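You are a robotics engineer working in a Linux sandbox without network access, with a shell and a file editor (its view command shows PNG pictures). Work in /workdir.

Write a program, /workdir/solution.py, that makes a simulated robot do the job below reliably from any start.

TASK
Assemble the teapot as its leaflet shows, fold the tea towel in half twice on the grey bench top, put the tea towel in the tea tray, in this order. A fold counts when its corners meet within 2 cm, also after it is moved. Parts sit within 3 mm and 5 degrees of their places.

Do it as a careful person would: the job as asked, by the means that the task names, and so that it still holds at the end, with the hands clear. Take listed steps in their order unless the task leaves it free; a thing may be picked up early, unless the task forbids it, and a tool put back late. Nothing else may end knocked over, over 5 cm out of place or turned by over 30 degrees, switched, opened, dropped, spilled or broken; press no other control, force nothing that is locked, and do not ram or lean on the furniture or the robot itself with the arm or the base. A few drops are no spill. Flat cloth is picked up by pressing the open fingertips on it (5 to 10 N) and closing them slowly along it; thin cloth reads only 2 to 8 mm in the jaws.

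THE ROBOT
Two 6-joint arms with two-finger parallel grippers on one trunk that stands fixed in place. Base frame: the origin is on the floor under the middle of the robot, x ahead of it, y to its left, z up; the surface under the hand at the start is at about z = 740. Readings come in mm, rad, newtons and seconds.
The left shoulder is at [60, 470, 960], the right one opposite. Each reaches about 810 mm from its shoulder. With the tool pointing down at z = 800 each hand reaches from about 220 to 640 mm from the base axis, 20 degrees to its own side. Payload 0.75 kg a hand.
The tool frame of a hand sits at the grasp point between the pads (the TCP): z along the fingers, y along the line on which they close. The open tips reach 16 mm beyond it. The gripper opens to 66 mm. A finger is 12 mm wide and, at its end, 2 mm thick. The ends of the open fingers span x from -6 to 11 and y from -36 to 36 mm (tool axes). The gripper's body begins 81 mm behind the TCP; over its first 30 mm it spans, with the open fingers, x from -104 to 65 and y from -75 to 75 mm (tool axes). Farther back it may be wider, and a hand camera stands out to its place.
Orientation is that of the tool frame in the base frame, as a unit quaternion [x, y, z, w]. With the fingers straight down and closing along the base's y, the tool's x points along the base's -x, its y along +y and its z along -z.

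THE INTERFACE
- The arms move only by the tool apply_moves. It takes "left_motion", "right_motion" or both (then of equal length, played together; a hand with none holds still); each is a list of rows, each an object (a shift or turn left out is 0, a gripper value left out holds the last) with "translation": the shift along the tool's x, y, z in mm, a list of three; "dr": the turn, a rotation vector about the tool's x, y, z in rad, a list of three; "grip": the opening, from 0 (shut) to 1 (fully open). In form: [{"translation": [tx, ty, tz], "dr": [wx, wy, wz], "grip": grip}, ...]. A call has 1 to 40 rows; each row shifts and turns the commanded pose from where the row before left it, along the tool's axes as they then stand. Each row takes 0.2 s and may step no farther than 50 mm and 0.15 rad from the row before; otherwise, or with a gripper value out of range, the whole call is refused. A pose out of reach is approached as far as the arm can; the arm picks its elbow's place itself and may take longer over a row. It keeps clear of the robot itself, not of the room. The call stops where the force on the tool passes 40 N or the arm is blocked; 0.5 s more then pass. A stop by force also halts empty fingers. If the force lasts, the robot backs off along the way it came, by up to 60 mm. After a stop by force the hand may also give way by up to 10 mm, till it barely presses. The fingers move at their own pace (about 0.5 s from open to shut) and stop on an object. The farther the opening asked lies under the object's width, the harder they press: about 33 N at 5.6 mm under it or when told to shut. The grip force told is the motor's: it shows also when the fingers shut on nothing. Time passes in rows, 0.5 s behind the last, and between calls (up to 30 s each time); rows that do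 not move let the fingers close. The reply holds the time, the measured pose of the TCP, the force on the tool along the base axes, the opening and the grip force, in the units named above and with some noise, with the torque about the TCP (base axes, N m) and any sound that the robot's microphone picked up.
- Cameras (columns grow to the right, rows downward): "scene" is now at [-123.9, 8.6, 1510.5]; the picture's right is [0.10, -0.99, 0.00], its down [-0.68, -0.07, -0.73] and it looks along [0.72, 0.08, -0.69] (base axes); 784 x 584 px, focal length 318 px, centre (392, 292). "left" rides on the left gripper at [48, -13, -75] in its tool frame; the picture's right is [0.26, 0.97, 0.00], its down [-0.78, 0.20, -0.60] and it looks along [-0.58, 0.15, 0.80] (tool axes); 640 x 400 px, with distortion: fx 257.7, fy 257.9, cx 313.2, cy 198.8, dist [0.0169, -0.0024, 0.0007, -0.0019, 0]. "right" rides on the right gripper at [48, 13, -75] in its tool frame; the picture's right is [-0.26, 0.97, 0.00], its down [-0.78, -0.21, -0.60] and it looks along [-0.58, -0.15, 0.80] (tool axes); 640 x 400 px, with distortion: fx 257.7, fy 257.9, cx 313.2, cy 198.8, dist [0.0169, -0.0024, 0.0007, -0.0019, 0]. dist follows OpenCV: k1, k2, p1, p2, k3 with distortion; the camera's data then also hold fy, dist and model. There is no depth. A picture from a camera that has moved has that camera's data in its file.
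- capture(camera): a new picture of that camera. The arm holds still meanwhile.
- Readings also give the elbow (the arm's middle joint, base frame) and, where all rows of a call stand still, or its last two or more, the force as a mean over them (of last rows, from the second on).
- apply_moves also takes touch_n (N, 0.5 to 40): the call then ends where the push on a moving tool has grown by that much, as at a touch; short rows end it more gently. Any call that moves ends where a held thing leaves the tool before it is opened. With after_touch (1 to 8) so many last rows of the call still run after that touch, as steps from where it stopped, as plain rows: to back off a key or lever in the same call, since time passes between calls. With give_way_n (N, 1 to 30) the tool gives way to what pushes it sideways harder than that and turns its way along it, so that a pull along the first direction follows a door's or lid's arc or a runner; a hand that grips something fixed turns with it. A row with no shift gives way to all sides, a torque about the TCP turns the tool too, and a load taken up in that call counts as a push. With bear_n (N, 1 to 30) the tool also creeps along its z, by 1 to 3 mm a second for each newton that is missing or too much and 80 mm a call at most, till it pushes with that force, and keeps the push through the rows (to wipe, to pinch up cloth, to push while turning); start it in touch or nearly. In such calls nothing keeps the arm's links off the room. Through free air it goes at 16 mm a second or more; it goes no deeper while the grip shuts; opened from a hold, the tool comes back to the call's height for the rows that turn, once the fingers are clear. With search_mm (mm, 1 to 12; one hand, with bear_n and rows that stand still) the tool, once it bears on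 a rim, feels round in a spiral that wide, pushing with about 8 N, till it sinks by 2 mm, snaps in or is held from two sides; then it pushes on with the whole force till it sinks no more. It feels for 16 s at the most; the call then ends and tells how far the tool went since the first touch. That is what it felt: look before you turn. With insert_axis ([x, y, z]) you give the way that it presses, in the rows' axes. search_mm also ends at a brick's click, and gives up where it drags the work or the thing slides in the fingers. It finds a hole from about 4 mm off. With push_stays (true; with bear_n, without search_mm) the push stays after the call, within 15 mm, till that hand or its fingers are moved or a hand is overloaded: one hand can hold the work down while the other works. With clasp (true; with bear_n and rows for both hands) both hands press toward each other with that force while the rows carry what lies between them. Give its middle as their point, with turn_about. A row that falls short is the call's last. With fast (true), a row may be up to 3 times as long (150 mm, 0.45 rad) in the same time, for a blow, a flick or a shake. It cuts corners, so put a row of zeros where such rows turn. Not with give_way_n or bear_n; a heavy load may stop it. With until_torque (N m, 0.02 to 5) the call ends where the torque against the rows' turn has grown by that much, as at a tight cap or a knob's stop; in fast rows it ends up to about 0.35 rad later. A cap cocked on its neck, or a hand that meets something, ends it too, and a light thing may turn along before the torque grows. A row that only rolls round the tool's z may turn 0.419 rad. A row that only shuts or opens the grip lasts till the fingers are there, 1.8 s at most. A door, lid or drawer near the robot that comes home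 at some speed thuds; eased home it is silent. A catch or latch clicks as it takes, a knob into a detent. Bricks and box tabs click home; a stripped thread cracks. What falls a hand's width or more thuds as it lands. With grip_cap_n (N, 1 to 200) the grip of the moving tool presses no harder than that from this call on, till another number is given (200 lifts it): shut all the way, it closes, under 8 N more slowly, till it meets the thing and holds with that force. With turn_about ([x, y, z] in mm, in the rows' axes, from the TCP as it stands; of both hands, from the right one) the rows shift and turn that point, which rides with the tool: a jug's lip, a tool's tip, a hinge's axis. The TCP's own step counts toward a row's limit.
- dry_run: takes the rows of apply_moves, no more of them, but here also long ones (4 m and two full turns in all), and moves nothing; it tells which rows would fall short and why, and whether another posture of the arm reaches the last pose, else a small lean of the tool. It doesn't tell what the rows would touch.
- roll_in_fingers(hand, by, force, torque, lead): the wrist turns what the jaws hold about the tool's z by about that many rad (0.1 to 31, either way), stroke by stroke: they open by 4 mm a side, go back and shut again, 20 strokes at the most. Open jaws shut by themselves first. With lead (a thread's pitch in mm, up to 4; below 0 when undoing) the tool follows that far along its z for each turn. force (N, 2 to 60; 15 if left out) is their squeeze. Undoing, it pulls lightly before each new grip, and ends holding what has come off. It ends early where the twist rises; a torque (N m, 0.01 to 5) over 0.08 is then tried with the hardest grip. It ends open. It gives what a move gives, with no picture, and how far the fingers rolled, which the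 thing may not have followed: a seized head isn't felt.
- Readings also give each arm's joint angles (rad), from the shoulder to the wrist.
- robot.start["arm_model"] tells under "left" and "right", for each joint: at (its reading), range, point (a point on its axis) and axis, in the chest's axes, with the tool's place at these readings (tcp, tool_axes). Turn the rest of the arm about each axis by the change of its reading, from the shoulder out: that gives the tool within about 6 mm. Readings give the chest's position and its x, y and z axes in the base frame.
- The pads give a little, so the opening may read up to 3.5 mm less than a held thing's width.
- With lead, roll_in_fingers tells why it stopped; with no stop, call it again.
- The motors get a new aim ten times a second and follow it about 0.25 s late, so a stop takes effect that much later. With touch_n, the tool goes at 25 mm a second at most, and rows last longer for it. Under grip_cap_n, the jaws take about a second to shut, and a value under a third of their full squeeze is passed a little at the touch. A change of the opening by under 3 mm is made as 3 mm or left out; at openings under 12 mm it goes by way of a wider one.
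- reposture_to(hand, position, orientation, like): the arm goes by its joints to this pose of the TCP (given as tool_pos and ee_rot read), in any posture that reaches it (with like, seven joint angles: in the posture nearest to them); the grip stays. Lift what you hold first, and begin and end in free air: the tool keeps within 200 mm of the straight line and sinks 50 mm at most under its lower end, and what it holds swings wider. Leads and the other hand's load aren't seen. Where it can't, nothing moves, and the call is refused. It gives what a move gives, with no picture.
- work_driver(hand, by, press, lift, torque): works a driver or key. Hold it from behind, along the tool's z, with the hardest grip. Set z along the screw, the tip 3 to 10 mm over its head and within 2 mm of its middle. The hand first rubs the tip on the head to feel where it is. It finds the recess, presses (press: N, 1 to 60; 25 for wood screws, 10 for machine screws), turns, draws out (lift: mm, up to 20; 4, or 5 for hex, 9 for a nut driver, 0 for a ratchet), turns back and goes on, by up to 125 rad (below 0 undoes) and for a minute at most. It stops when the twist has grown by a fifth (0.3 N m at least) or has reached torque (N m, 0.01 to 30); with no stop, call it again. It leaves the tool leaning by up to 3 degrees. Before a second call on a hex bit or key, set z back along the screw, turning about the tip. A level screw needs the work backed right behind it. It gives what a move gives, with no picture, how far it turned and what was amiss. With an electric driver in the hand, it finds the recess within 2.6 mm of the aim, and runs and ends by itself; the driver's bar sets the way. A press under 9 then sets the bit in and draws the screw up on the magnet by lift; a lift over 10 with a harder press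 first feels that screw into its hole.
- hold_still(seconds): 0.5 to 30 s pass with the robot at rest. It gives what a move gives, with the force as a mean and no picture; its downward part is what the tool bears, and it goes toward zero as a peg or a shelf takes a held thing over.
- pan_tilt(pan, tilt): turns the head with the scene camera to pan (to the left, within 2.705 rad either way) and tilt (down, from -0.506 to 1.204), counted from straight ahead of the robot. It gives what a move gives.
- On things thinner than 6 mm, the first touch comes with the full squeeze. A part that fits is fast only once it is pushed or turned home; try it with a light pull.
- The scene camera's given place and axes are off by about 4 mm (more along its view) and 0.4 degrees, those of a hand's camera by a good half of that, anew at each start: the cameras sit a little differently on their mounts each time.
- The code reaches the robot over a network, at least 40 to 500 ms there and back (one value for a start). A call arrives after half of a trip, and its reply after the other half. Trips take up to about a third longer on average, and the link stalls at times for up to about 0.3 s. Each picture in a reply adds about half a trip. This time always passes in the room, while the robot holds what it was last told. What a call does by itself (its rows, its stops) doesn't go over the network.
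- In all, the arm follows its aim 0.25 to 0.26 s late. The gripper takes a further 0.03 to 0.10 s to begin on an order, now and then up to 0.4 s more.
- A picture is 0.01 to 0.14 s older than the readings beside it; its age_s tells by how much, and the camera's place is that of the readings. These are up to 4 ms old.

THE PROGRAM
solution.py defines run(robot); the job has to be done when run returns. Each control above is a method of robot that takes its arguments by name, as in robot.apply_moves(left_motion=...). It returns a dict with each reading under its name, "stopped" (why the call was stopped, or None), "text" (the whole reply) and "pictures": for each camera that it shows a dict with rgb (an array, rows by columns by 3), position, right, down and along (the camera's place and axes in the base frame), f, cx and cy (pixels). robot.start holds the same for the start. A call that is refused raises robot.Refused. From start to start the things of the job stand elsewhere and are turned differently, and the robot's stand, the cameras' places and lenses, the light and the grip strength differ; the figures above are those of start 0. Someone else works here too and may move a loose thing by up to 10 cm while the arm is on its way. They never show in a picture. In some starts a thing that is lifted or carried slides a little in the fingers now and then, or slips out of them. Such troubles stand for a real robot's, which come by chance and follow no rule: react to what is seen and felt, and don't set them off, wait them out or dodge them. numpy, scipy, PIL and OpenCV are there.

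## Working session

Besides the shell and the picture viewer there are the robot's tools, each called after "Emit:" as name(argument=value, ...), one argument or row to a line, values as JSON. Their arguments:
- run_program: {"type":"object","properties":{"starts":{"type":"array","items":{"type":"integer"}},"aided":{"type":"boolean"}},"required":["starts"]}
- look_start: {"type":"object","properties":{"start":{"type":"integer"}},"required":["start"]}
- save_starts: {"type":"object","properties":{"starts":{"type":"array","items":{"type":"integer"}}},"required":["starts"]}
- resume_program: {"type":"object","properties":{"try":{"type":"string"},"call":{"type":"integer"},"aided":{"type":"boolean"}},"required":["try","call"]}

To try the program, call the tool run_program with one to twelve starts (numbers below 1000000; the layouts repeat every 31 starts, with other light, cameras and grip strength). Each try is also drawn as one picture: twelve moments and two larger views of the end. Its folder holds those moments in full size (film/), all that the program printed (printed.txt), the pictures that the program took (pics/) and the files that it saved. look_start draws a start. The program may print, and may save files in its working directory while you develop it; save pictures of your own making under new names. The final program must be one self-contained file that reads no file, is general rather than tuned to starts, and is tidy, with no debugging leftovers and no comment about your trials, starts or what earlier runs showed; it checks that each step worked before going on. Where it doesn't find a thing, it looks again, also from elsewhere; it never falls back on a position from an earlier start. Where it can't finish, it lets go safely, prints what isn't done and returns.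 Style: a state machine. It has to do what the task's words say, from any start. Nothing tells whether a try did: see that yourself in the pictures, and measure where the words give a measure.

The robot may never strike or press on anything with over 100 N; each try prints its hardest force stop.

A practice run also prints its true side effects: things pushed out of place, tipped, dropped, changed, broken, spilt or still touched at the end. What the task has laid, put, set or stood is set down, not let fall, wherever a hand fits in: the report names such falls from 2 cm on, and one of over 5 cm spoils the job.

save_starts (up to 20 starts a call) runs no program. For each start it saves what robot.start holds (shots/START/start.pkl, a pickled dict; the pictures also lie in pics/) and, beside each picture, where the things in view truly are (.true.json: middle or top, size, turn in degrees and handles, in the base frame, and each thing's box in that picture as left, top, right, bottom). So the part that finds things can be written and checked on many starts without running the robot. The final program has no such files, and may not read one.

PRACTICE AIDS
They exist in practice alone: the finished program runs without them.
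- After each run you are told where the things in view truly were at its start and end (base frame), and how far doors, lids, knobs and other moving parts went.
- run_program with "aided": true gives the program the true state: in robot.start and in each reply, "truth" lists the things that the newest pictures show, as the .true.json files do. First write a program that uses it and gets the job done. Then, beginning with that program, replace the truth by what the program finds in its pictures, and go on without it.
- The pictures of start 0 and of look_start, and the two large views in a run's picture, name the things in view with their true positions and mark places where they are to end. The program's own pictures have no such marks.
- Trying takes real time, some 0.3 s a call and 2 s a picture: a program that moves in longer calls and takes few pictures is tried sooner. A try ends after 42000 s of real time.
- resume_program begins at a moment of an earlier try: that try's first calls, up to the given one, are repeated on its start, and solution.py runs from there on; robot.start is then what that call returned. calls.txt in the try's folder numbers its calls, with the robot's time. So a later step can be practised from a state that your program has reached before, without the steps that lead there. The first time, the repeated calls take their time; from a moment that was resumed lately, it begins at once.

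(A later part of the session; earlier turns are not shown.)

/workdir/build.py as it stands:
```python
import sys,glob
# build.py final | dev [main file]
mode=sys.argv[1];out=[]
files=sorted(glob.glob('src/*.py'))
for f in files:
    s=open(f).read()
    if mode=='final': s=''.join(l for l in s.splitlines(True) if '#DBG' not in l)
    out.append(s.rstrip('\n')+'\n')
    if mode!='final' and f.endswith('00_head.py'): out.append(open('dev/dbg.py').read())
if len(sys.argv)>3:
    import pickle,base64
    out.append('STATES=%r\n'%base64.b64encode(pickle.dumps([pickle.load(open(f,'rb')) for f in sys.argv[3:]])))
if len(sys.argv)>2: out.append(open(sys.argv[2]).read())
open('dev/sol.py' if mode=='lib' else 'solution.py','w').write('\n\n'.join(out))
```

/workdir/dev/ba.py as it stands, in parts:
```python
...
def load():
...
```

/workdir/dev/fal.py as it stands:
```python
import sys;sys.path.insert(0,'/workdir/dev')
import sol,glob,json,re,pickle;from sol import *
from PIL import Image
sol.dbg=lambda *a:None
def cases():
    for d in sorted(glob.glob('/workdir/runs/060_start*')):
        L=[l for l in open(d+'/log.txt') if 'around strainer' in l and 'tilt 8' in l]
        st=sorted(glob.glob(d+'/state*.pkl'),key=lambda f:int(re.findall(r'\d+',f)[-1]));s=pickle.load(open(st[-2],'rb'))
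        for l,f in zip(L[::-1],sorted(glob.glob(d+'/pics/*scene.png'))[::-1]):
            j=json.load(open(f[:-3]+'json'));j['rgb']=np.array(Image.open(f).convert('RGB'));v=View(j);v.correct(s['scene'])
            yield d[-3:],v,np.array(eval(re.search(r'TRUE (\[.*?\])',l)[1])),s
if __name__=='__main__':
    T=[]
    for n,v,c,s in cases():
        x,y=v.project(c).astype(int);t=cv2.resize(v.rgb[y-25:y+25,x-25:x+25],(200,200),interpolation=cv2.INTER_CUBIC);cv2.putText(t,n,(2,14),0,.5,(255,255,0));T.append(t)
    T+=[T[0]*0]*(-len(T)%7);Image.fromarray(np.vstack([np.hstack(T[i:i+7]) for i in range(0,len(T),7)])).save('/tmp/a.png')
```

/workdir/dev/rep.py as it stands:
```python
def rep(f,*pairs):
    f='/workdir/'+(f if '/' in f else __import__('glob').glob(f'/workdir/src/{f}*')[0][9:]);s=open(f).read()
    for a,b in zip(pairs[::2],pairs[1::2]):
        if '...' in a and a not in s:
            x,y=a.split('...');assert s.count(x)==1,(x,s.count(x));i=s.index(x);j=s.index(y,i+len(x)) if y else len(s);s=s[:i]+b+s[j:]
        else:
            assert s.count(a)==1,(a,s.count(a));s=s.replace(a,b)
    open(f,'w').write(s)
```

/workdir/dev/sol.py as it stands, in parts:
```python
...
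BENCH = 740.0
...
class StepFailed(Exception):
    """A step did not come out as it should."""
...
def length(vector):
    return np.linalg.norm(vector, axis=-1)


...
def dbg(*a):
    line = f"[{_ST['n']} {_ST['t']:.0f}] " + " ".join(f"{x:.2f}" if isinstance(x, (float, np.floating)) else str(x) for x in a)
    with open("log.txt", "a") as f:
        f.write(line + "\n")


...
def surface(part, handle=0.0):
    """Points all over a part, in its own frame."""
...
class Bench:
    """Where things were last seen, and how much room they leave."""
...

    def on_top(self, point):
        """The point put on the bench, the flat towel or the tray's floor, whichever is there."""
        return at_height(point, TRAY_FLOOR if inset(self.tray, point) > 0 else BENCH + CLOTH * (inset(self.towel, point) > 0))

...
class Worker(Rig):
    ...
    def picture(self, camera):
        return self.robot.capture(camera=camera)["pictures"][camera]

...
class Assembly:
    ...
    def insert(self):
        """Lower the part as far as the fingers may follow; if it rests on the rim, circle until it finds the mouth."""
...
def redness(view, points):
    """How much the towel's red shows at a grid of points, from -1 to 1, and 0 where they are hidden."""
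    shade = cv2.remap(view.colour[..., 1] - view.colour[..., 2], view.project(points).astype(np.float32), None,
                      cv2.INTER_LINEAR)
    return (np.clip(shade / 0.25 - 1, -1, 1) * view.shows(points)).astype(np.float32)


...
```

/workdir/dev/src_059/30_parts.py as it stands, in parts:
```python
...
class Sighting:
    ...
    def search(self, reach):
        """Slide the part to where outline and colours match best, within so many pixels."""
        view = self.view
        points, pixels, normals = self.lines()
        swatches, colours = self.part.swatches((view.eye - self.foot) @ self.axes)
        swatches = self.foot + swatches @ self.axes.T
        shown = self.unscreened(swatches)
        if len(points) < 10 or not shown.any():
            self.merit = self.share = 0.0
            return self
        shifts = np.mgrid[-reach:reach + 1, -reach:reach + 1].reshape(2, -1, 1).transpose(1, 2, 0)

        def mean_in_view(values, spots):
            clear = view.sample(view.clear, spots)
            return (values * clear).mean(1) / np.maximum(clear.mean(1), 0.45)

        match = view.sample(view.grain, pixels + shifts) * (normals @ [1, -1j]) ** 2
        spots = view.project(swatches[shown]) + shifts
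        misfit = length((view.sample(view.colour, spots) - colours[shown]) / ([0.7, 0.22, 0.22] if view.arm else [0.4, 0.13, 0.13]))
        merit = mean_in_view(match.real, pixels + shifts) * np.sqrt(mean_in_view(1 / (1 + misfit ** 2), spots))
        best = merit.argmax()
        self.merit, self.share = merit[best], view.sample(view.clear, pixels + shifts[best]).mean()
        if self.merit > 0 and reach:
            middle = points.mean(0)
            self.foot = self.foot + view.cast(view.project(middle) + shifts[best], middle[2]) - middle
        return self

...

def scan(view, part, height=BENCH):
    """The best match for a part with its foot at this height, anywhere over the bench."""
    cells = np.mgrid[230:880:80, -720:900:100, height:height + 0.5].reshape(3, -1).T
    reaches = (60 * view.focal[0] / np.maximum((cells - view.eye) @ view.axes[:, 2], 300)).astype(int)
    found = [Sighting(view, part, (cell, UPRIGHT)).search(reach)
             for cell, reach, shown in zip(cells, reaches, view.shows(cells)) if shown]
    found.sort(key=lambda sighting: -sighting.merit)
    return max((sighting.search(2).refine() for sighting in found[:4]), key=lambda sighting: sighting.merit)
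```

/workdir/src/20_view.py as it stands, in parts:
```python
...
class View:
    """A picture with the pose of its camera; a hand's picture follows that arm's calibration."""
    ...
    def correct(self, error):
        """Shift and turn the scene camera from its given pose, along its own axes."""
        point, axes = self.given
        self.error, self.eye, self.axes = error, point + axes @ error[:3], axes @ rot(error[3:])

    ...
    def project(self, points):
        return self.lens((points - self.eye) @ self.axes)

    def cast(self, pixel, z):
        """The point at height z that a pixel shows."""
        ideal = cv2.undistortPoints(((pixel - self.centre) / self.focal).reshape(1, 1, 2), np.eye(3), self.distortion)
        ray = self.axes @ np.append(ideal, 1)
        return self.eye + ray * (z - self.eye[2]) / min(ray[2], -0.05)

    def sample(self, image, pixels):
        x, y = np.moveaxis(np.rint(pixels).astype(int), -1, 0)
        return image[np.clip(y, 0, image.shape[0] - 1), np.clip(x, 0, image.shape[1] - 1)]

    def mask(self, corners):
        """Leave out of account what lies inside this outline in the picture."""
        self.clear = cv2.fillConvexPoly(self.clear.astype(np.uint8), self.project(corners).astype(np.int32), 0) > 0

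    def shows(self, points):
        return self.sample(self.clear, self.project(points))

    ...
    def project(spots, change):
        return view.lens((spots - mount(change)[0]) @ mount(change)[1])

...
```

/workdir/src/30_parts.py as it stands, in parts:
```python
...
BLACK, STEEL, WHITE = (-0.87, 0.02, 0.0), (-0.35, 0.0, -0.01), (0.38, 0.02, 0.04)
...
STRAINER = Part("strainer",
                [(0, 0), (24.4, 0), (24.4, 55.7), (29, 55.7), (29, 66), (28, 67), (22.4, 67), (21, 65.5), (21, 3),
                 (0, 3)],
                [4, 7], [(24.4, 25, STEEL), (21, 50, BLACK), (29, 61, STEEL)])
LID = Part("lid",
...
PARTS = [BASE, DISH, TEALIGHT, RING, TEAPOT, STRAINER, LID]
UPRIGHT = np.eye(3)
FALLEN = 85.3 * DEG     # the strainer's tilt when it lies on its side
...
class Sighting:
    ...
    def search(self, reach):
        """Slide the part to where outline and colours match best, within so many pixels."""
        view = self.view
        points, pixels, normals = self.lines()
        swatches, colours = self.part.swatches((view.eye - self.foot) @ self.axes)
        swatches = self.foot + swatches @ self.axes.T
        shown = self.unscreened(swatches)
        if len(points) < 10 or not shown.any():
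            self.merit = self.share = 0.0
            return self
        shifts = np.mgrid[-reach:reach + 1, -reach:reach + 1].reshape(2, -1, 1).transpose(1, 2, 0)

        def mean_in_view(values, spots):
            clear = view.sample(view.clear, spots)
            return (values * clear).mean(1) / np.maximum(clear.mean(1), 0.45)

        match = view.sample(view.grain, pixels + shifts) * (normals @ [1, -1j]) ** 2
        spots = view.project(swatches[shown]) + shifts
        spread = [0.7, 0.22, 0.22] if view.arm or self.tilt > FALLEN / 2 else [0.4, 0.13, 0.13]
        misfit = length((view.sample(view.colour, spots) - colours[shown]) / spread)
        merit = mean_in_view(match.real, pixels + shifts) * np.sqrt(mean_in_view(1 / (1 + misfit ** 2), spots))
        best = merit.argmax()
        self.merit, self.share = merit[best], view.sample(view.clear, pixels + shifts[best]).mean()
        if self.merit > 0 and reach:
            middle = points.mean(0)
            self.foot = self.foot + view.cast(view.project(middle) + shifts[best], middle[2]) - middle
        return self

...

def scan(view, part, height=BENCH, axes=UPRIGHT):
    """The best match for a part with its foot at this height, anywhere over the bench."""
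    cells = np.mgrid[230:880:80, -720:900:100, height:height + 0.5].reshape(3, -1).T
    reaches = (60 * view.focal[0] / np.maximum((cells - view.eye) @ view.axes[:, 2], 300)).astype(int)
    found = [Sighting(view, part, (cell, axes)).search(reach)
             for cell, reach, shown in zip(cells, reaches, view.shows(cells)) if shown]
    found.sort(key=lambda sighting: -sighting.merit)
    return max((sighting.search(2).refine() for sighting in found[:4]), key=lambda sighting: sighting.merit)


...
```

```bash
cd /workdir && cat > /tmp/e.py <<'E'
import sys;sys.path.insert(0,'/workdir/dev')
from rep import rep
rep('30','if view.arm or self.tilt > FALLEN / 2 else','if view.arm else',
'height=BENCH, axes=UPRIGHT):','height=BENCH):','(cell, axes)).search','(cell, UPRIGHT)).search',
'[4, 7], [(24.4, 25, STEEL),','[4, 7], [(12, 0, STEEL), (24.4, 25, STEEL),')
rep('20','''    def mask(self, corners):
...    def shows''','')
rep('50','''    def on_top(self, point):''','''    def find_stray(self, view, earlier, part):
        """Where a lost part may lie: the spot that is neither bare bench nor as it was in an earlier picture."""
        grid = np.mgrid[200:900:2.5, -600:760:2.5, BENCH:BENCH + 1][..., 0].transpose(1, 2, 0)
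        now, then = view.colour_at(grid), earlier.colour_at(grid)
        change = length(now - np.clip(now, cv2.erode(then, np.ones((5, 5))), cv2.dilate(then, np.ones((5, 5)))))
        known = np.zeros(view.clear.shape, np.uint8)
        for points in (self.leaflet, *(foot + surface(other, self.handle)
                                       for other, foot in self.feet.items() if other is not part)):
            cv2.fillConvexPoly(known, cv2.convexHull(view.project(points).astype(np.int32)), 1)
        free = view.sample(cv2.dilate(known, np.ones((7, 7))), view.project(grid)) == 0
        new = np.clip(np.minimum(change, length(now)) / 0.1 - 0.4, 0, 1) * free * view.shows(grid) * earlier.shows(grid)
        _, share, _, spot = cv2.minMaxLoc(cv2.GaussianBlur(new, (0, 0), 10))
        dbg("stray", share, grid[spot[::-1]])  #DBG
        if share < 0.12:
            raise StepFailed(f"the {part.name} is not to be seen")
        return self.on_top(view.cast(view.project(grid[spot[::-1]]), BENCH + part.radius))

    def on_top(self, point):''')
rep('20','''    def shows(self, points):''','''    def colour_at(self, grid):
        return cv2.remap(self.colour, self.project(grid).astype(np.float32), None, cv2.INTER_LINEAR)

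    def shows(self, points):''')
rep('80','''    shade = cv2.remap(view.colour[..., 1] - view.colour[..., 2], view.project(points).astype(np.float32), None,
                      cv2.INTER_LINEAR)
''','''    shade = view.colour_at(points) @ [0, 1, -1]
''')
E
python /tmp/e.py; python build.py lib; cat > /tmp/t.py <<'E'
import sys;sys.path.insert(0,'/workdir/dev')
from fal import *
R=[];sol.dbg=lambda *a:R.append(a[1])
G=cv2.GaussianBlur;M=[]
def gb(a,k,s):
    r=G(a,k,s)
    if s==10: M.append(r)
    return r
cv2.GaussianBlur=gb
for n,v,c,s in cases():
    d='/workdir/runs/060_start'+n;f=[f for f in sorted(glob.glob(d+'/pics/*scene.png'))][1]
    j=json.load(open(f[:-3]+'json'));j['rgb']=np.array(Image.open(f).convert('RGB'));e=View(j);e.correct(s['scene'])
    b=Bench();b.feet={p:s['feet'][p.name] for p in PARTS};vars(b).update(s['rest'])
    try: p=b.find_stray(v,e,STRAINER)
    except StepFailed: p=c*0
    m=M[-1].copy();cv2.circle(m,cv2.minMaxLoc(m)[3],45,0,-1);_,sh,_,sp=cv2.minMaxLoc(m)
    print(n,f[-14:],round(R[-1],2),(p-c)[:2].round(),'next',round(sh,2),200+2.5*sp[1],-600+2.5*sp[0])
E
python /tmp/t.py
```

```text
105 /005_scene.png 0.78 [-23.  -2.] next 0.23 560.0 295.0
105 /005_scene.png 0.8 [-23.  -1.] next 0.25 557.5 290.0
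105 /005_scene.png 0.79 [-20.   1.] next 0.23 560.0 295.0
106 /005_scene.png 0.82 [-12.  -7.] next 0.31 607.5 300.0
107 /005_scene.png 0.58 [-21.  -9.] next 0.38 660.0 197.5
107 /005_scene.png 0.6 [-21.  -7.] next 0.33 655.0 195.0
107 /005_scene.png 0.6 [-23.  -8.] next 0.37 660.0 195.0
108 /005_scene.png 0.82 [-30.  -4.] next 0.24 507.5 292.5
109 /005_scene.png 0.58 [-11.   7.] next 0.3 612.5 287.5
110 /005_scene.png 0.81 [-21.  -2.] next 0.39 677.5 290.0
111 /005_scene.png 0.65 [-15.   8.] next 0.4 570.0 247.5
112 /005_scene.png 0.73 [-26.  -8.] next 0.22 557.5 177.5
113 /005_scene.png 0.75 [-11. -13.] next 0.2 540.0 227.5
113 /005_scene.png 0.75 [ -9. -11.] next 0.17 535.0 227.5
113 /005_scene.png 0.75 [ -9. -12.] next 0.19 540.0 227.5
114 /005_scene.png 0.79 [-11.  -7.] next 0.23 542.5 392.5
114 /005_scene.png 0.79 [-11.  -8.] next 0.28 542.5 392.5
114 /005_scene.png 0.79 [-11. -11.] next 0.29 542.5 392.5
114 /005_scene.png 0.8 [-11.  -7.] next 0.26 540.0 390.0
114 /005_scene.png 0.79 [-11.  -8.] next 0.27 542.5 392.5
115 /005_scene.png 0.79 [-20.  -7.] next 0.36 587.5 202.5
115 /005_scene.png 0.78 [-23.  -8.] next 0.31 582.5 200.0
115 /005_scene.png 0.79 [-20.  -7.] next 0.35 590.0 200.0
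116 /005_scene.png 0.71 [-19. -11.] next 0.19 482.5 252.5
116 /005_scene.png 0.69 [-21. -12.] next 0.18 472.5 247.5
116 /005_scene.png 0.7 [-21. -13.] next 0.2 482.5 252.5
```

```bash
cd /workdir && wc -l src/*.py && cat src/50_bench.py
```

```text
    63 src/00_head.py
   234 src/10_arm.py
   133 src/20_view.py
   211 src/30_parts.py
    65 src/40_calib.py
   192 src/50_bench.py
    57 src/60_grasp.py
   110 src/70_worker.py
   326 src/75_assembly.py
    90 src/80_cloth.py
   167 src/82_handwork.py
   259 src/85_folding.py
   155 src/90_job.py
  2062 total
# ---------------------------------------------------------------- what stands on the bench

RED, WOOD = (-0.21, 0.77, 0.09), (-0.31, 0.34, 0.33)
TOWEL_SIZE = np.array([282.0, 402.0])
CLOTH = 1.0
TRAY_FLOOR = BENCH + 6
SQUARE = np.array([[-1, -1, 1], [1, -1, 1], [1, 1, 1], [-1, 1, 1]])
TOWEL_SHAPE = SQUARE * [*TOWEL_SIZE / 2, 2]
TRAY_SHAPE = SQUARE * [132, 101, 14]
LEAFLET_SHAPE = np.array([[0, -210, 0], [125, -210, 265], [125, 210, 265], [0, 210, 0]])
# The teapot's handle and spout: distance from its axis toward the handle, and height.
HANDLE = np.array([(68, 68), (80, 70), (93, 62), (95, 45), (90, 30), (75, 24)])
SPOUT = np.array([(-73, 32), (-81, 50), (-88, 68), (-95, 81)])
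# Boxes round the hand, each from its lowest to its highest corner; for a finger, y counts outward from its pad.
FINGER_BOXES = np.array([[(-7, 0, 0), (12, 9, 16)], [(-14, 0, -20), (17, 18, 0)], [(-23, 0, -45), (22, 35, -20)],
                         [(-30, 0, -81), (22, 40, -45)]])
BODY_BOXES = np.array([[(-27, -75, -105), (24, 75, -81)], [(-104, -26, -135), (-30, 26, -95)],
                       [(24, -28, -95), (65, 28, -70)], [(-38, -38, -225), (38, 38, -105)]])
FOREARM_RADIUS = 45
DECK = np.mgrid[172:173, -700:701:25, BENCH:870:30].reshape(3, -1).T
# Nearer than this line the robot's deck hides the bench from the scene camera.
SIGHT_LINE = np.mgrid[232:233, -700:701:20, BENCH:BENCH + 1].reshape(3, -1).T


def likeness(view, colour):
    return np.exp(-(((view.colour - colour) / [0.6, 0.22, 0.16]) ** 2).sum(2))


def along_sides(corners, count):
    shares = ((np.arange(count) + 0.5) / count)[:, None, None]
    return (corners + (np.roll(corners, -1, 0) - corners) * shares).reshape(-1, 3)


def inset(corners, point):
    """How far a point lies inside a convex outline whose corners run anticlockwise."""
    inward = np.cross(UP, unit(np.roll(corners, -1, 0) - corners))
    return ((point - corners) * inward).sum(1).min()


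def fit_rectangle(view, image, shape, nearest, most_turned):
    """Where on the bench the shape has the image high inside and low outside: corners and contrast."""
    rim = along_sides(shape, 10)
    inward = np.tile(unit(np.roll(shape, 1, 0) - shape), (10, 1))
    trials = np.mgrid[nearest:830:30, -720:721:30, -most_turned:most_turned + 1:10].reshape(3, -1).T
    for margin in (30, 12, 6, 4):
        turns = np.array([rot_z(yaw * DEG).T for yaw in trials[:, 2]])
        places = (trials * [1, 1, 0] + BENCH * UP)[:, None]
        inner, outer = [view.sample(image, view.project(places + (rim + inward * side) @ turns))
                        for side in (margin, -margin)]
        contrast = (inner - outer).mean(1)
        best = contrast.argmax()
        trials = trials[best] + np.mgrid[-4:5, -4:5, -4:5].reshape(3, -1).T * [1, 1, 0.3] * margin / 4
    return places[best] + shape @ turns[best], contrast[best]


def handle_bearing(view, foot):
    angles = np.arange(0, 360, 2) * DEG
    match = 0
    for line, colour in ((HANDLE, GREEN), (SPOUT, CREAM)):
        points = np.array([foot + line[:, :1] * direction(angle) + line[:, 1:] * UP for angle in angles])
        beside = ~TEAPOT.hides(points.reshape(-1, 3) - foot + 150 * unit(points.reshape(-1, 3) - view.eye),
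                               view.eye - foot).reshape(len(angles), -1)
        match += ((view.sample(likeness(view, colour), view.project(points)) - 0.3) * beside).sum(1)
    return angles[(match + np.roll(match, 1) + np.roll(match, -1)).argmax()]


def surface(part, handle=0.0):
    """Points all over a part, in its own frame."""
    circle = np.array([direction(angle) for angle in np.arange(0, 360, 20) * DEG])
    points = [r * circle + z * UP for r, z in part.section[:part.section[:, 1].argmax() + 1]] + [[part.height * UP]]
    if part is TEAPOT:
        points += [[(r + 7 * np.sign(r)) * direction(handle) + (z + 7) * UP for r, z in (*HANDLE, *SPOUT)]]
    return np.concatenate(points)


class Bench:
    """Where things were last seen, and how much room they leave."""

    def __init__(self):
        self.feet = {}
        self.fallen = {}    # the axes of a part that lies on its side
        self.handle = 0.0
        self.towel = self.tray = self.leaflet = None

    @property
    def poses(self):
        return {part: (foot, self.fallen.get(part, UPRIGHT)) for part, foot in self.feet.items()}

    def note(self, part, foot, axes):
        self.feet[part] = foot
        self.fallen.pop(part, None)
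        if axes[2, 2] < np.cos(FALLEN / 2):
            self.fallen[part] = axes

    def read_flat_things(self, view):
        paper = np.clip(view.colour[..., 0] / 0.25, 0, 1)
        cloth = cv2.morphologyEx(likeness(view, RED), cv2.MORPH_CLOSE, np.ones((15, 15)))
        for name, *sought in (("towel", cloth, TOWEL_SHAPE, 250, 85),
                              ("tray", likeness(view, WOOD), TRAY_SHAPE, 250, 85),
                              ("leaflet", paper, LEAFLET_SHAPE, 550, 25)):
            corners, contrast = fit_rectangle(view, *sought)
            dbg(name, corners.mean(0), bearing(corners[3] - corners[0]) / DEG, contrast)  #DBG
            if contrast > 0.2:
                setattr(self, name, corners)

    def find_stray(self, view, earlier, part):
        """Where a lost part may lie: the spot that is neither bare bench nor as it was in an earlier picture."""
        grid = np.mgrid[200:900:2.5, -600:760:2.5, BENCH:BENCH + 1][..., 0].transpose(1, 2, 0)
        now, then = view.colour_at(grid), earlier.colour_at(grid)
        change = length(now - np.clip(now, cv2.erode(then, np.ones((5, 5))), cv2.dilate(then, np.ones((5, 5)))))
        known = np.zeros(view.clear.shape, np.uint8)
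        for points in (self.leaflet, *(foot + surface(other, self.handle)
                                       for other, foot in self.feet.items() if other is not part)):
            cv2.fillConvexPoly(known, cv2.convexHull(view.project(points).astype(np.int32)), 1)
        free = view.sample(cv2.dilate(known, np.ones((7, 7))), view.project(grid)) == 0
        new = np.clip(np.minimum(change, length(now)) / 0.1 - 0.4, 0, 1) * free * view.shows(grid) * earlier.shows(grid)
        _, share, _, spot = cv2.minMaxLoc(cv2.GaussianBlur(new, (0, 0), 10))
        dbg("stray", share, grid[spot[::-1]])  #DBG
        if share < 0.12:
            raise StepFailed(f"the {part.name} is not to be seen")
        return self.on_top(view.cast(view.project(grid[spot[::-1]]), BENCH + part.radius))

    def on_top(self, point):
        """The point put on the bench, the flat towel or the tray's floor, whichever is there."""
        return at_height(point, TRAY_FLOOR if inset(self.tray, point) > 0 else BENCH + CLOTH * (inset(self.towel, point) > 0))

    def open_spots(self, clearance, *without):
        """Points among the things, on the bare bench or well inside the flat towel, so far from each of them."""
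        near = cKDTree(self.obstacles(*without)[:, :2])
        taken = np.array([*self.tray, *self.leaflet, *self.feet.values()])[:, 1]
        grid = np.mgrid[290:620:30, taken.min():taken.max():30, BENCH:BENCH + 1].reshape(3, -1).T
        return [self.on_top(spot) for spot in grid
                if abs(inset(self.towel, spot)) > 45 and inset(self.tray, spot) < 0
                and near.query(spot[:2])[0] > clearance]

    def footprints(self):
        """Points round everything that the towel has to keep away from."""
        circle = np.array([direction(angle) for angle in np.arange(0, 360, 10) * DEG])
        return np.concatenate([SIGHT_LINE, along_sides(self.tray, 15), self.tray, along_sides(self.leaflet, 20),
                               self.leaflet, self.feet[BASE] + (BASE.radius + 2) * circle])

    def obstacles(self, *without):
        low, high = self.leaflet[[0, 3]], self.leaflet[[1, 2]]
        points = [DECK, along_sides(self.tray, 12) + 4 * UP]
        points += [along_sides(low + (high - low) * share, 15)[::2] for share in np.linspace(0, 1, 12)]
        points += [along_sides(self.leaflet, 15)]
        points += [foot + surface(part, self.handle) @ axes.T
                   for part, (foot, axes) in self.poses.items() if part not in without]
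        return np.concatenate(points)


def hand_boxes(opening):
    return np.sort(np.concatenate([*on_fingers(FINGER_BOXES, opening), BODY_BOXES]), axis=1)


def hand_points(pose, opening):
    """Points all over the hand."""
    shares = np.mgrid[0:1:5j, 0:1:7j, 0:1:4j].reshape(3, -1).T
    return pose[0] + np.concatenate([low + (high - low) * shares for low, high in hand_boxes(opening)]) @ pose[1].T


def room(arm, pose, opening, obstacles):
    """The least distance from the hand and forearm to the obstacles."""
    points = (obstacles - pose[0]) @ pose[1]
    gaps = [length(points - np.clip(points, low, high)).min() for low, high in hand_boxes(opening)]
    elbow, wrist = arm.chain(arm.inverse(pose))[:2]
    shares = np.clip((obstacles - elbow) @ (wrist - elbow) / FOREARM ** 2, 0, 1)
    return min(*gaps, length(obstacles - elbow - shares[:, None] * (wrist - elbow)).min() - FOREARM_RADIUS)


def tool_axes(heading, lean, slant=0.0):
    """The fingers point down, leaning toward the heading and slanting to its right, and close across it."""
    return rot_z(heading) @ rot_y(-lean) @ TOOL_DOWN @ rot([slant, 0, 0])


def route(arm, goal, obstacles, load=None, step=30.0):
    """A path to the goal that rises only as far as needed. load: points of a held thing, in the tool frame."""
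    near = cKDTree(obstacles)

    def free(pose):
        return (room(arm, pose, arm.opening, obstacles) > 18
                and (load is None or near.query(pose[0] + load @ pose[1].T)[0].min() > 15))

    line = [arm.pose] + arm.line(goal, step)
    lifts = np.array([next((lift for lift in range(0, 300, 15) if free(raised(pose, lift))), 300) for pose in line])
    lifts = np.minimum(np.maximum.accumulate(lifts), np.maximum.accumulate(lifts[::-1])[::-1])
    lifts = np.max([lifts, np.append(lifts[1:], 0), np.append(0, lifts[:-1])], axis=0)
    path = line[:1]
    for pose in [*map(raised, line, lifts), goal]:
        if length(pose[0] - path[-1][0]) > 0 or pose[1] is not path[-1][1]:
            path += arm.line(pose, 1.4 * step, path[-1])
    return path[1:]
```

```bash
cd /workdir && cat src/75_assembly.py src/90_job.py
```

```text
# ---------------------------------------------------------------- assembling the teapot

class Assembly:
    """Puts the teapot together on its base, part by part."""

    def __init__(self, worker):
        self.worker, self.bench = worker, worker.bench
        self.built = [BASE]
        self.part = DISH            # the part in hand, or about to be taken
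        self.arm = None             # the arm that handles it
        self.axes = None            # the tool's axes for taking it and for putting it down
        self.seen = None            # the last sighting of it from close by
        self.hold = None            # its foot and axes in the tool frame
        self.goal = None            # where it is to stand, unless that is its seat

    @property
    def builder(self):
        return min(self.worker.arms, key=lambda arm: length(arm.shoulder - self.bench.feet[BASE]))

    @property
    def seat(self):
        fit = FITS[self.part]
        # The play in the seat is used to keep the stack over the middle of the base.
        socket, base = self.bench.feet[fit.socket if fit.socket in self.built else BASE], self.bench.feet[BASE]
        off = at_height(socket - base, 0)
        return at_height(socket - off * min(0.8 / (length(off) + 1e-6), 1), base[2] + fit.seat)

    @property
    def landmark(self):
        """The part by which the stack is best recognised."""
        return [part for part in self.built if part.radius > 40][-1]

    def sighting(self, view, part, reach, screens=None):
        poses = self.bench.poses
        return Sighting(view, part, poses[part], {**poses, **(screens or {})}).search(reach)

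    def shift_stack(self, foot):
        shift = at_height(foot - self.bench.feet[self.landmark], 0)
        self.bench.feet.update({part: self.bench.feet[part] + shift for part in self.built})

    def look_for(self, scene, part):
        """The part as the scene camera shows it: near its last place, or else anywhere on the bench."""
        seen = self.sighting(scene, part, 3).refine()
        if seen.merit < GOOD_MATCH:
            poses = [self.bench.poses[part] if part in self.built else (BENCH * UP, UPRIGHT)]
            if part is STRAINER:
                poses += fallen_poses(BENCH * UP, 16)
            seen = max((scan(scene, part, foot[2], axes) for foot, axes in poses), key=lambda seen: seen.merit)
        dbg("around", part.name, seen.merit, seen.foot, seen.tilt / DEG, bearing(seen.axes[:, 2]) / DEG, dbg_true(part))  #DBG
        if seen.merit < GOOD_MATCH:
            raise StepFailed(f"the {part.name} is not to be seen")
        return seen

    def find_stack(self, scene):
        self.shift_stack(self.look_for(scene, self.landmark).foot)
        self.bench.handle = handle_bearing(scene, self.bench.feet[TEAPOT])

    def look_around(self, scene):
        """Find the loose parts and the stack anew."""
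        for part in PARTS[len(self.built):]:
            seen = self.look_for(scene, part)
            if length(seen.foot - self.seat) > 20 and seen.tilt < FALLEN / 2:
                seen = Sighting(scene, part, (self.bench.on_top(seen.foot), UPRIGHT)).search(3).refine()
            self.bench.note(part, seen.foot, seen.axes)
        self.find_stack(scene)

    def check_complete(self, scene):
        self.find_stack(scene)
        if length(self.look_for(scene, LID).foot - self.bench.feet[LID]) > 12:
            raise StepFailed("the lid is not on the teapot")

    def holds(self, arm, start, end, onto):
        """The cost and the tool axes at both ends for taking the part from one place to another."""
        part, bench = self.part, self.bench
        around, beside = bench.obstacles(part, *(onto if start[2] > BENCH + 4 else [])), bench.obstacles(part, *onto)
        best = np.inf, None, None
        for lean in LEANS:
            if 2 * lean / DEG > best[0]:
                break
            across = bench.handle + np.array([90, -90]) * DEG if part is TEAPOT else None
            cost, pick = best_hold(arm, part, start, lean, around, across)
            if pick is not None:
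                # With handle and spout in line with the robot, the teapot leaves most room beside it.
                favourite = -arm.sign * 90 * DEG if part is TEAPOT else None
                more, place = best_hold(arm, part, end, lean, beside, favourite=favourite)
                if cost + more < best[0]:
                    best = cost + more, pick, place
        return best

    def hemmed_in(self, part):
        """Whether the teapot, once it stands on the warmer, would leave the hand little room at this part."""
        foot, base = self.bench.feet[part], self.bench.feet[BASE]
        teapot = [base + FITS[TEAPOT].seat * UP + surface(TEAPOT, handle) for handle in (0, np.pi)]
        obstacles = np.concatenate([self.bench.obstacles(part, TEAPOT), *teapot])
        return length(foot - base) < 220 and all(best_hold(self.builder, part, foot, lean, obstacles)[0] > 35
                                                 for lean in LEANS)

    def handy_spots(self):
        """Free spots for the part, those that suit the builder first."""
        spots = [spot for spot in self.bench.open_spots(80, self.part)
                 if abs(spot[1]) < 250 and length(spot - self.bench.feet[BASE]) > 230]
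        return sorted(spots, key=lambda spot: abs(length((spot - self.builder.shoulder)[:2]) - 520) + 0.1 * spot[0])

    def plan(self):
        """Choose the part, the arm and the hold: straight to the seat, or else to a spot that suits the builder."""
        due = PARTS[len(self.built)]
        self.part = next(filter(self.hemmed_in, (STRAINER, LID)), due) if due is TEAPOT else due
        if self.part in self.bench.fallen:
            return self.plan_righting()
        self.arm, self.goal, foot, cost = self.builder, None, self.bench.feet[self.part], np.inf
        if self.part is due:
            cost, *self.axes = self.holds(self.arm, foot, self.seat, self.built)
            if cost < 100 or length(foot - self.seat) < 20 and cost < np.inf:
                return
        giver = min(self.worker.arms, key=lambda arm: length(arm.shoulder - foot))
        for spot in self.handy_spots():
            first, *axes = self.holds(giver, foot, spot, [])
            if first < cost and self.holds(self.builder, spot, self.seat, self.built)[0] < min(cost, 120):
                self.arm, self.goal, self.axes = giver, spot, axes
                return
        if cost == np.inf:
            raise StepFailed(f"no hand can take the {self.part.name} to its place")

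    def plan_righting(self):
        """Choose a hold on the fallen strainer that leans toward its foot, so that a turn of the wrist stands it up.

        Where there is none, the strainer is first laid down on a better spot.
        """
        pose, obstacles, holds = self.bench.poses[STRAINER], self.bench.obstacles(STRAINER), []
        for arm, way, lean, roll in product(self.worker.arms, (1, -1), np.arange(-45, 61, 5) * DEG,
                                            np.arange(-40, 41, 20) * DEG):
            pick = rot(roll * pose[1][:, 2]) @ tool_axes(bearing(-way * pose[1][:, 2]), way * lean)
            cost = hold_cost(arm, STRAINER, collar_grasp(pose, pick), obstacles) + 100 * (lean < 0)
            if cost < np.inf:
                holds.append((cost + (abs(lean - FALLEN / 2) + abs(roll)) / DEG, arm, pick, way, lean))
        holds.sort(key=lambda hold: hold[0])
        for (_, arm, pick, way, lean), spot in product(holds, self.handy_spots()[:25]):
            turn = np.clip(lean + 45 * DEG, 60 * DEG, FALLEN) if lean >= 0 else 0
            for aside in (0, 30, -30, 60, -60, 90, -90) if turn or way > 0 else (135, -135, 105, -105, 75, -75):
                place = tool_axes(bearing(spot - arm.shoulder) + aside * DEG, way * (lean - turn))
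                if hold_cost(arm, STRAINER, collar_grasp(on_edge(spot, place @ pick.T @ pose[1]), place), obstacles) < 20:
                    self.arm, self.goal, self.axes = arm, spot, [pick, place]
                    return
        raise StepFailed("no hand can stand the strainer up")

    def unseated_poses(self):
        """The ways in which the part may rest on the rim of its seat: level, or with one side sunk in."""
        depth = min(FITS[self.part].depth, 9)
        angle = depth / (2 * self.part.section[1, 0])
        return [(self.seat + depth * UP, UPRIGHT),
                *((self.seat + depth / 2 * UP, rot(angle * direction(k * 45 * DEG))) for k in range(8))]

    def find_part(self, reach):
        """The part as the hand's camera sees it, where it should be."""
        (foot, axes), view = self.bench.poses[self.part], self.worker.hand_view(self.arm)
        guesses = [((foot, UPRIGHT), 1)]
        if self.part in self.bench.fallen:
            guesses = [(pose, 1) for pose in fallen_poses(self.bench.on_top(foot + self.part.height / 2 * axes[:, 2]), 60)]
        elif length((foot - self.seat)[:2]) < 20:
            guesses = [((self.seat, UPRIGHT), 1)] + [(pose, 0.9) for pose in self.unseated_poses()]
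        seen = likeliest(view, self.part, guesses, reach, 25, self.bench.poses)
        dbg("seen", self.part.name, seen.merit, seen.foot, seen.tilt / DEG, bearing(seen.axes[:, 2]) / DEG, dbg_true(self.part))  #DBG
        if seen.merit < (FAIR_MATCH if length(seen.foot - foot) < 8 else GOOD_MATCH):
            raise StepFailed(f"the {self.part.name} is not where it was")
        self.bench.note(self.part, seen.foot, seen.axes)
        self.seen = seen

    def holding(self):
        return self.hold is not None and self.arm.opening > max(FITS[self.part].width - 6, 1.0)

    def over_seat(self):
        """Whether the hand is where a part that left it would have dropped onto its seat."""
        point, axes = self.arm.pose
        return self.hold is not None and length((point + axes @ self.hold[0] - self.seat)[:2]) < 15

    def check_hold(self):
        """See that the part is in the fingers, and how far it has slid or swung in them."""
        if not self.holding():
            raise StepFailed(f"the {self.part.name} is not in the fingers")
        view = self.worker.hand_view(self.arm)
        seen, axes = as_held(view, self.part, self.hold), view.tool[1]
        dbg("hold", self.part.name, self.arm.opening, seen.merit, seen.foot, seen.tilt / DEG, (seen.foot - view.tool[0]) @ axes - self.hold[0], dbg_true(self.part))  #DBG
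        if seen.merit > FAIR_MATCH:
            self.hold = (seen.foot - view.tool[0]) @ axes, axes.T @ seen.axes
        return seen

    def approach(self):
        """Look at the part from close by; returns whether it lies the way that the hold was planned for."""
        worker, arm, part = self.worker, self.arm, self.part
        dbg("plan", part.name, arm.side, self.goal, [(round(bearing(-a[:, 0]) / DEG), round(np.arcsin(-a[2, 0]) / DEG)) for a in self.axes])  #DBG
        worker.park(*(other for other in worker.arms if other is not arm))
        worker.grip([arm], MAX_OPENING, grip_cap_n=FITS[part].squeeze)
        pose = self.bench.poses[part]
        worker.travel(arm, vantage(self.grasp(pose)))
        self.find_part(30)
        return part not in self.bench.fallen or length(self.seen.axes[:, 2] - pose[1][:, 2]) < 8 * DEG

    def grasp(self, pose):
        """The hand's pose on the part in this pose. The fingertips stay above the rim of the seat."""
        fit, (foot, axes) = FITS[self.part], pose
        if self.part in self.bench.fallen:
            return collar_grasp(pose, self.axes[0])
        if length((foot - self.seat)[:2]) < 20:
            foot = at_height(foot, max(foot[2], self.seat[2] + fit.depth + 1.5 - fit.tips))
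        return grasp_pose(self.arm, self.part, foot + fit.tips * (axes[:, 2] - UP), self.axes[0])

    def pick(self):
        worker, arm, seen, fit = self.worker, self.arm, self.seen, FITS[self.part]
        grasp = self.grasp((seen.foot, seen.axes))
        worker.grip([arm], fit.gap)
        worker.move(arm, raised(grasp, 25), raised(grasp, 15), step=12)
        worker.settle(arm, raised(grasp, 14), 1.5, 4)
        worker.settle(arm, grasp, 1.2, 4)
        worker.grip([arm], *np.linspace(fit.gap, fit.width, 4)[1:], 0, grip_cap_n=fit.squeeze)
        point, axes = arm.pose
        foot, axis = (seen.foot - point) @ axes, seen.axes[:, 2] @ axes
        squared = rot(np.cross(axis, unit(axis * [1, 0, 1])))   # The jaws centre the part and square it up.
        self.hold = np.array([foot[0], -arm.sign * fit.aside, foot[2]]), squared @ axes.T @ seen.axes
        worker.shift(arm, (14 + fit.depth * (seen.foot[2] > BENCH + 4)) * UP, step=6)
        self.check_hold()

    def holding_at(self, foot):
        """The pose that has the held part upright on this point; the fallen strainer rocks upright by itself."""
        axes = self.axes[1]
        if self.part in self.bench.fallen:
            foot = on_edge(foot, axes @ self.hold[1])[0]
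        else:
            axes = rot(np.cross(axes @ self.hold[1][:, 2], UP)) @ axes
        return foot - axes @ self.hold[0], axes

    def carry_to(self, pose):
        load = self.hold[0] + surface(self.part, self.bench.handle) @ self.hold[1].T
        self.worker.travel(self.arm, pose, self.part, load, step=20)

    def carry(self):
        """Take the part over its seat, and see on the way whether the stack still stands where it did."""
        arm, fit = self.arm, FITS[self.part]
        above = raised(self.holding_at(self.seat), fit.depth + 20)
        back, aside = unit(at_height(above[1][:, 0], 0)), above[1][:, 1]
        obstacles = self.bench.obstacles(self.part)
        shifts = [30 * back + 30 * UP, 150 * back, 110 * aside + 40 * UP, -110 * aside + 40 * UP, 200 * back + 80 * UP]
        for shift in shifts[self.part is TEAPOT:]:
            pose = above[0] + shift, above[1]
            if arm.reaches(pose) and room(arm, pose, arm.opening, obstacles) > 15:
                self.carry_to(pose)
                held = self.check_hold()
                seen = self.sighting(held.view, self.landmark, 30, {self.part: (held.foot, held.axes)}).refine()
                dbg("stack?", seen.merit, seen.share, seen.foot - self.bench.feet[self.landmark])  #DBG
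                if seen.merit > 0.35:
                    if length(seen.foot - self.bench.feet[self.landmark]) > 3 or fit.socket is BASE:
                        self.shift_stack(seen.foot)
                    self.carry_to(raised(self.holding_at(self.seat), fit.depth + 20))
                    return
        raise StepFailed(f"the {self.landmark.name} is not where it was")

    def release(self, foot):
        worker, arm, fit = self.worker, self.arm, FITS[self.part]
        worker.grip([arm], fit.width + 4, min(fit.width + 14, MAX_OPENING))
        self.bench.note(self.part, foot, arm.pose[1] @ self.hold[1])
        self.hold = None
        if self.part is TEAPOT:
            self.bench.handle += bearing(self.axes[1][:, 0]) - bearing(self.axes[0][:, 0])
        point, axes = arm.pose
        worker.shift(arm, 25 * UP, step=6)
        worker.grip([arm], MAX_OPENING)
        worker.move(arm, vantage((point + fit.aside * (0.5 * UP - arm.sign * axes[:, 1]), axes)))

    def set_down(self):
        """Stand the part on the spot from which it is to be taken anew."""
        self.carry_to(raised(self.holding_at(self.goal), 18))
        self.check_hold()
        with suppress(StepFailed):      # A stop this low means that the part already rests on something.
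            self.worker.move(self.arm, self.holding_at(self.goal), step=4)
        self.release(self.goal)

    def put_back(self):
        """Stand the held part on the free spot that is nearest to where it came from."""
        bench, lean = self.bench, np.arcsin(-self.axes[1][2, 0])
        headings = [bearing(-self.axes[0][:, 0])] if self.part is TEAPOT else None
        spots = sorted(bench.open_spots(self.part.radius + 40, self.part), key=lambda spot: length(spot - bench.feet[self.part]))
        for spot in spots:
            axes = best_hold(self.arm, self.part, spot, lean, bench.obstacles(self.part), headings)[1]
            if axes is not None:
                self.goal, self.axes[1] = spot, axes
                return self.set_down()
        raise StepFailed(f"there is no spot to put the {self.part.name} down")

    def insert(self):
        """Lower the part as far as the fingers may follow; if it rests on the rim, circle until it finds the mouth."""
        worker, arm, fit = self.worker, self.arm, FITS[self.part]
        for radius in (1.5, 3.0):
            self.check_hold()
            point, axes = home = self.holding_at(self.seat)
            lowest = max(self.seat[2] + fit.depth - tips_of(home)[2] + 6 * abs(axes[2, 0]), 0)
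            inside = max(fit.depth - 7, lowest)
            worker.settle(arm, raised(home, fit.depth + 3), 1.0, 5)
            worker.move(arm, raised(home, inside), step=2)
            dbg("lowered", arm.pose[0] - home[0] - inside * UP, inside, arm.force)  #DBG
            if arm.pose[0][2] - point[2] > inside + 2:
                worker.follow({arm: [(point + radius * min(4 - 4 * t, 1) * direction(6 * np.pi * t) + inside * UP, axes)
                                     for t in np.linspace(0, 1, 22)]})
                dbg("circled", arm.pose[0] - home[0] - inside * UP, arm.force)  #DBG
            if arm.pose[0][2] - point[2] < inside + 2.5:
                if inside > lowest:
                    worker.move(arm, raised(home, lowest), step=5)
                return self.release(self.seat)
            if radius > 2 and arm.pose[0][2] - point[2] < 14:
                return self.release(self.seat)
            worker.move(arm, raised(home, fit.depth + 8), step=4)
        raise StepFailed(f"the {self.part.name} does not go into its seat")

    def check_seat(self):
        """Whether the part was seen to sit level in its seat; if so, it counts as built."""
        part, seen = self.part, self.seen
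        if length(seen.foot - self.seat) > 20:
            return False
        if self.landmark is BASE:
            base = self.sighting(seen.view, BASE, 8).refine()
            if base.merit > GOOD_MATCH:
                self.shift_stack(base.foot)
        dbg("SEATED", part.name, seen.merit, seen.foot - self.seat, seen.tilt / DEG, dbg_true(part), dbg_true(FITS[part].socket))  #DBG
        if seen.tilt > 2.5 * DEG or abs(seen.foot[2] - self.seat[2]) > 2 or length(seen.foot - self.seat) > 5:
            return False
        self.bench.feet[part] = at_height(seen.foot, self.seat[2])
        self.built.append(part)
        return True
# ---------------------------------------------------------------- the job

class Job:
    """The state machine. Each state does one step, checks it and returns the next state."""

    STEPS = "assemble the teapot", "fold the tea towel", "fold it again", "put it in the tea tray"
    TRIES = 6

    def __init__(self, robot):
        self.worker = worker = Worker(robot)
        self.assembly = Assembly(worker)
        self.first_fold, self.second_fold, self.tow = FirstFold(worker), SecondFold(worker), Tow(worker)
        self.towel = self.goal = None
        self.to_do = list(self.STEPS)
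        self.failures = self.slides = 0
        self.on_failure = self.survey

    def run(self):
        state = self.survey
        while state:
            dbg("STATE", state.__name__); dbg_job(self, state)  #DBG
            try:
                state = state()
            except (StepFailed, self.worker.robot.Refused) as failure:
                print(f"{state.__name__}: {failure}")
                dbg("FAILED", failure)  #DBG
                state = None if state == self.give_up else self.again(self.on_failure)
        print("Not done: " + "; ".join(self.to_do) if self.to_do else "All done.")

    def again(self, state):
        """The state for another try, as long as tries are left."""
        self.failures += 1
        return state if self.failures < self.TRIES else self.give_up

    def reached(self, steps_left):
        """Note that the job has got this far."""
        if steps_left < len(self.to_do):
            del self.to_do[:len(self.to_do) - steps_left]
            self.failures = self.slides = 0

    def overview(self):
        return self.worker.overview(max(self.failures - 1, 0))

    def survey(self):
        self.worker.survey(self.failures % 3)
        self.failures, self.on_failure = 0, self.look_for_parts
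        return self.go_to_part

    def look_for_parts(self):
        assembly = self.assembly
        if assembly.holding():
            assembly.put_back()
        elif assembly.over_seat():
            assembly.release(assembly.seat)
            return self.check_part
        assembly.hold = None
        assembly.look_around(self.overview())
        return self.go_to_part

    def go_to_part(self):
        self.assembly.plan()
        if not self.assembly.approach():
            return self.again(self.go_to_part)
        return self.next_part if self.assembly.check_seat() else self.pick_part

    def pick_part(self):
        self.assembly.pick()
        return self.seat_part if self.assembly.goal is None else self.hand_over

    def hand_over(self):
        self.assembly.set_down()
        return self.go_to_part

    def seat_part(self):
        self.assembly.carry()
        self.assembly.insert()
        return self.check_part

    def check_part(self):
        self.assembly.find_part(14)
        return self.next_part if self.assembly.check_seat() else self.again(self.go_to_part)

    def next_part(self):
        self.failures = 0
        if len(self.assembly.built) < len(PARTS):
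            return self.go_to_part
        self.reached(3)
        self.on_failure = self.let_go_of_towel
        return self.look_at_towel

    def look_at_towel(self):
        """See what shape the towel is in and where it lies, and choose the step that follows from that."""
        scene = self.overview()
        dbg_snap(self.worker, "scene", "see")  #DBG
        with suppress(StepFailed):
            self.assembly.find_stack(scene)
        self.towel = towel = find_towel(scene, self.worker.bench, self.towel.angle if self.towel else -np.pi / 2)
        if towel.size == FLAT:
            self.goal, near, step = self.first_fold.free_place(towel), 8, self.fold_once
        elif towel.size == STRIP:
            self.reached(2)
            self.goal, near, step = self.second_fold.places()[0], 18, self.take_end
        elif towel.middle[2] < TRAY_FLOOR:
            self.reached(1)
            self.goal, near, step = self.tow.place(), 25, self.put_in_tray
        elif not self.tow.is_home(towel):
            self.goal, near, step = self.tow.berth, 0, self.give_up
        else:
            self.reached(0)
            return self.check_teapot
        return step if towel.is_near(self.goal, near, near / 2 * DEG) or self.slides >= 4 else self.slide_towel

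    def slide_towel(self):
        self.slides += 1
        self.towel = self.tow.slide(self.towel, self.goal)
        return self.look_at_towel

    def fold_once(self):
        self.towel = self.first_fold.run(self.towel)
        return self.look_at_towel

    def take_end(self):
        self.second_fold.take(self.towel)
        return self.fold_again

    def fold_again(self):
        self.towel = self.second_fold.lay(self.second_fold.places()[1])
        return self.look_at_towel

    def put_in_tray(self):
        self.towel = self.tow.run(self.towel)
        return self.look_at_towel

    def check_teapot(self):
        """See that the teapot still stands complete."""
        self.to_do, self.on_failure = [self.STEPS[0]], self.check_teapot
        self.assembly.check_complete(self.overview())
        self.reached(0)

    def let_go_of_towel(self):
        self.slides = 0
        self.tow.let_go()
        return self.look_at_towel

    def give_up(self):
        if self.assembly.holding():
            self.assembly.put_back()
        if self.towel:
            self.tow.let_go()
        self.worker.park(*self.worker.arms)


def run(robot):
    return dbg_run(robot)  #DBG
    Job(robot).run()
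```

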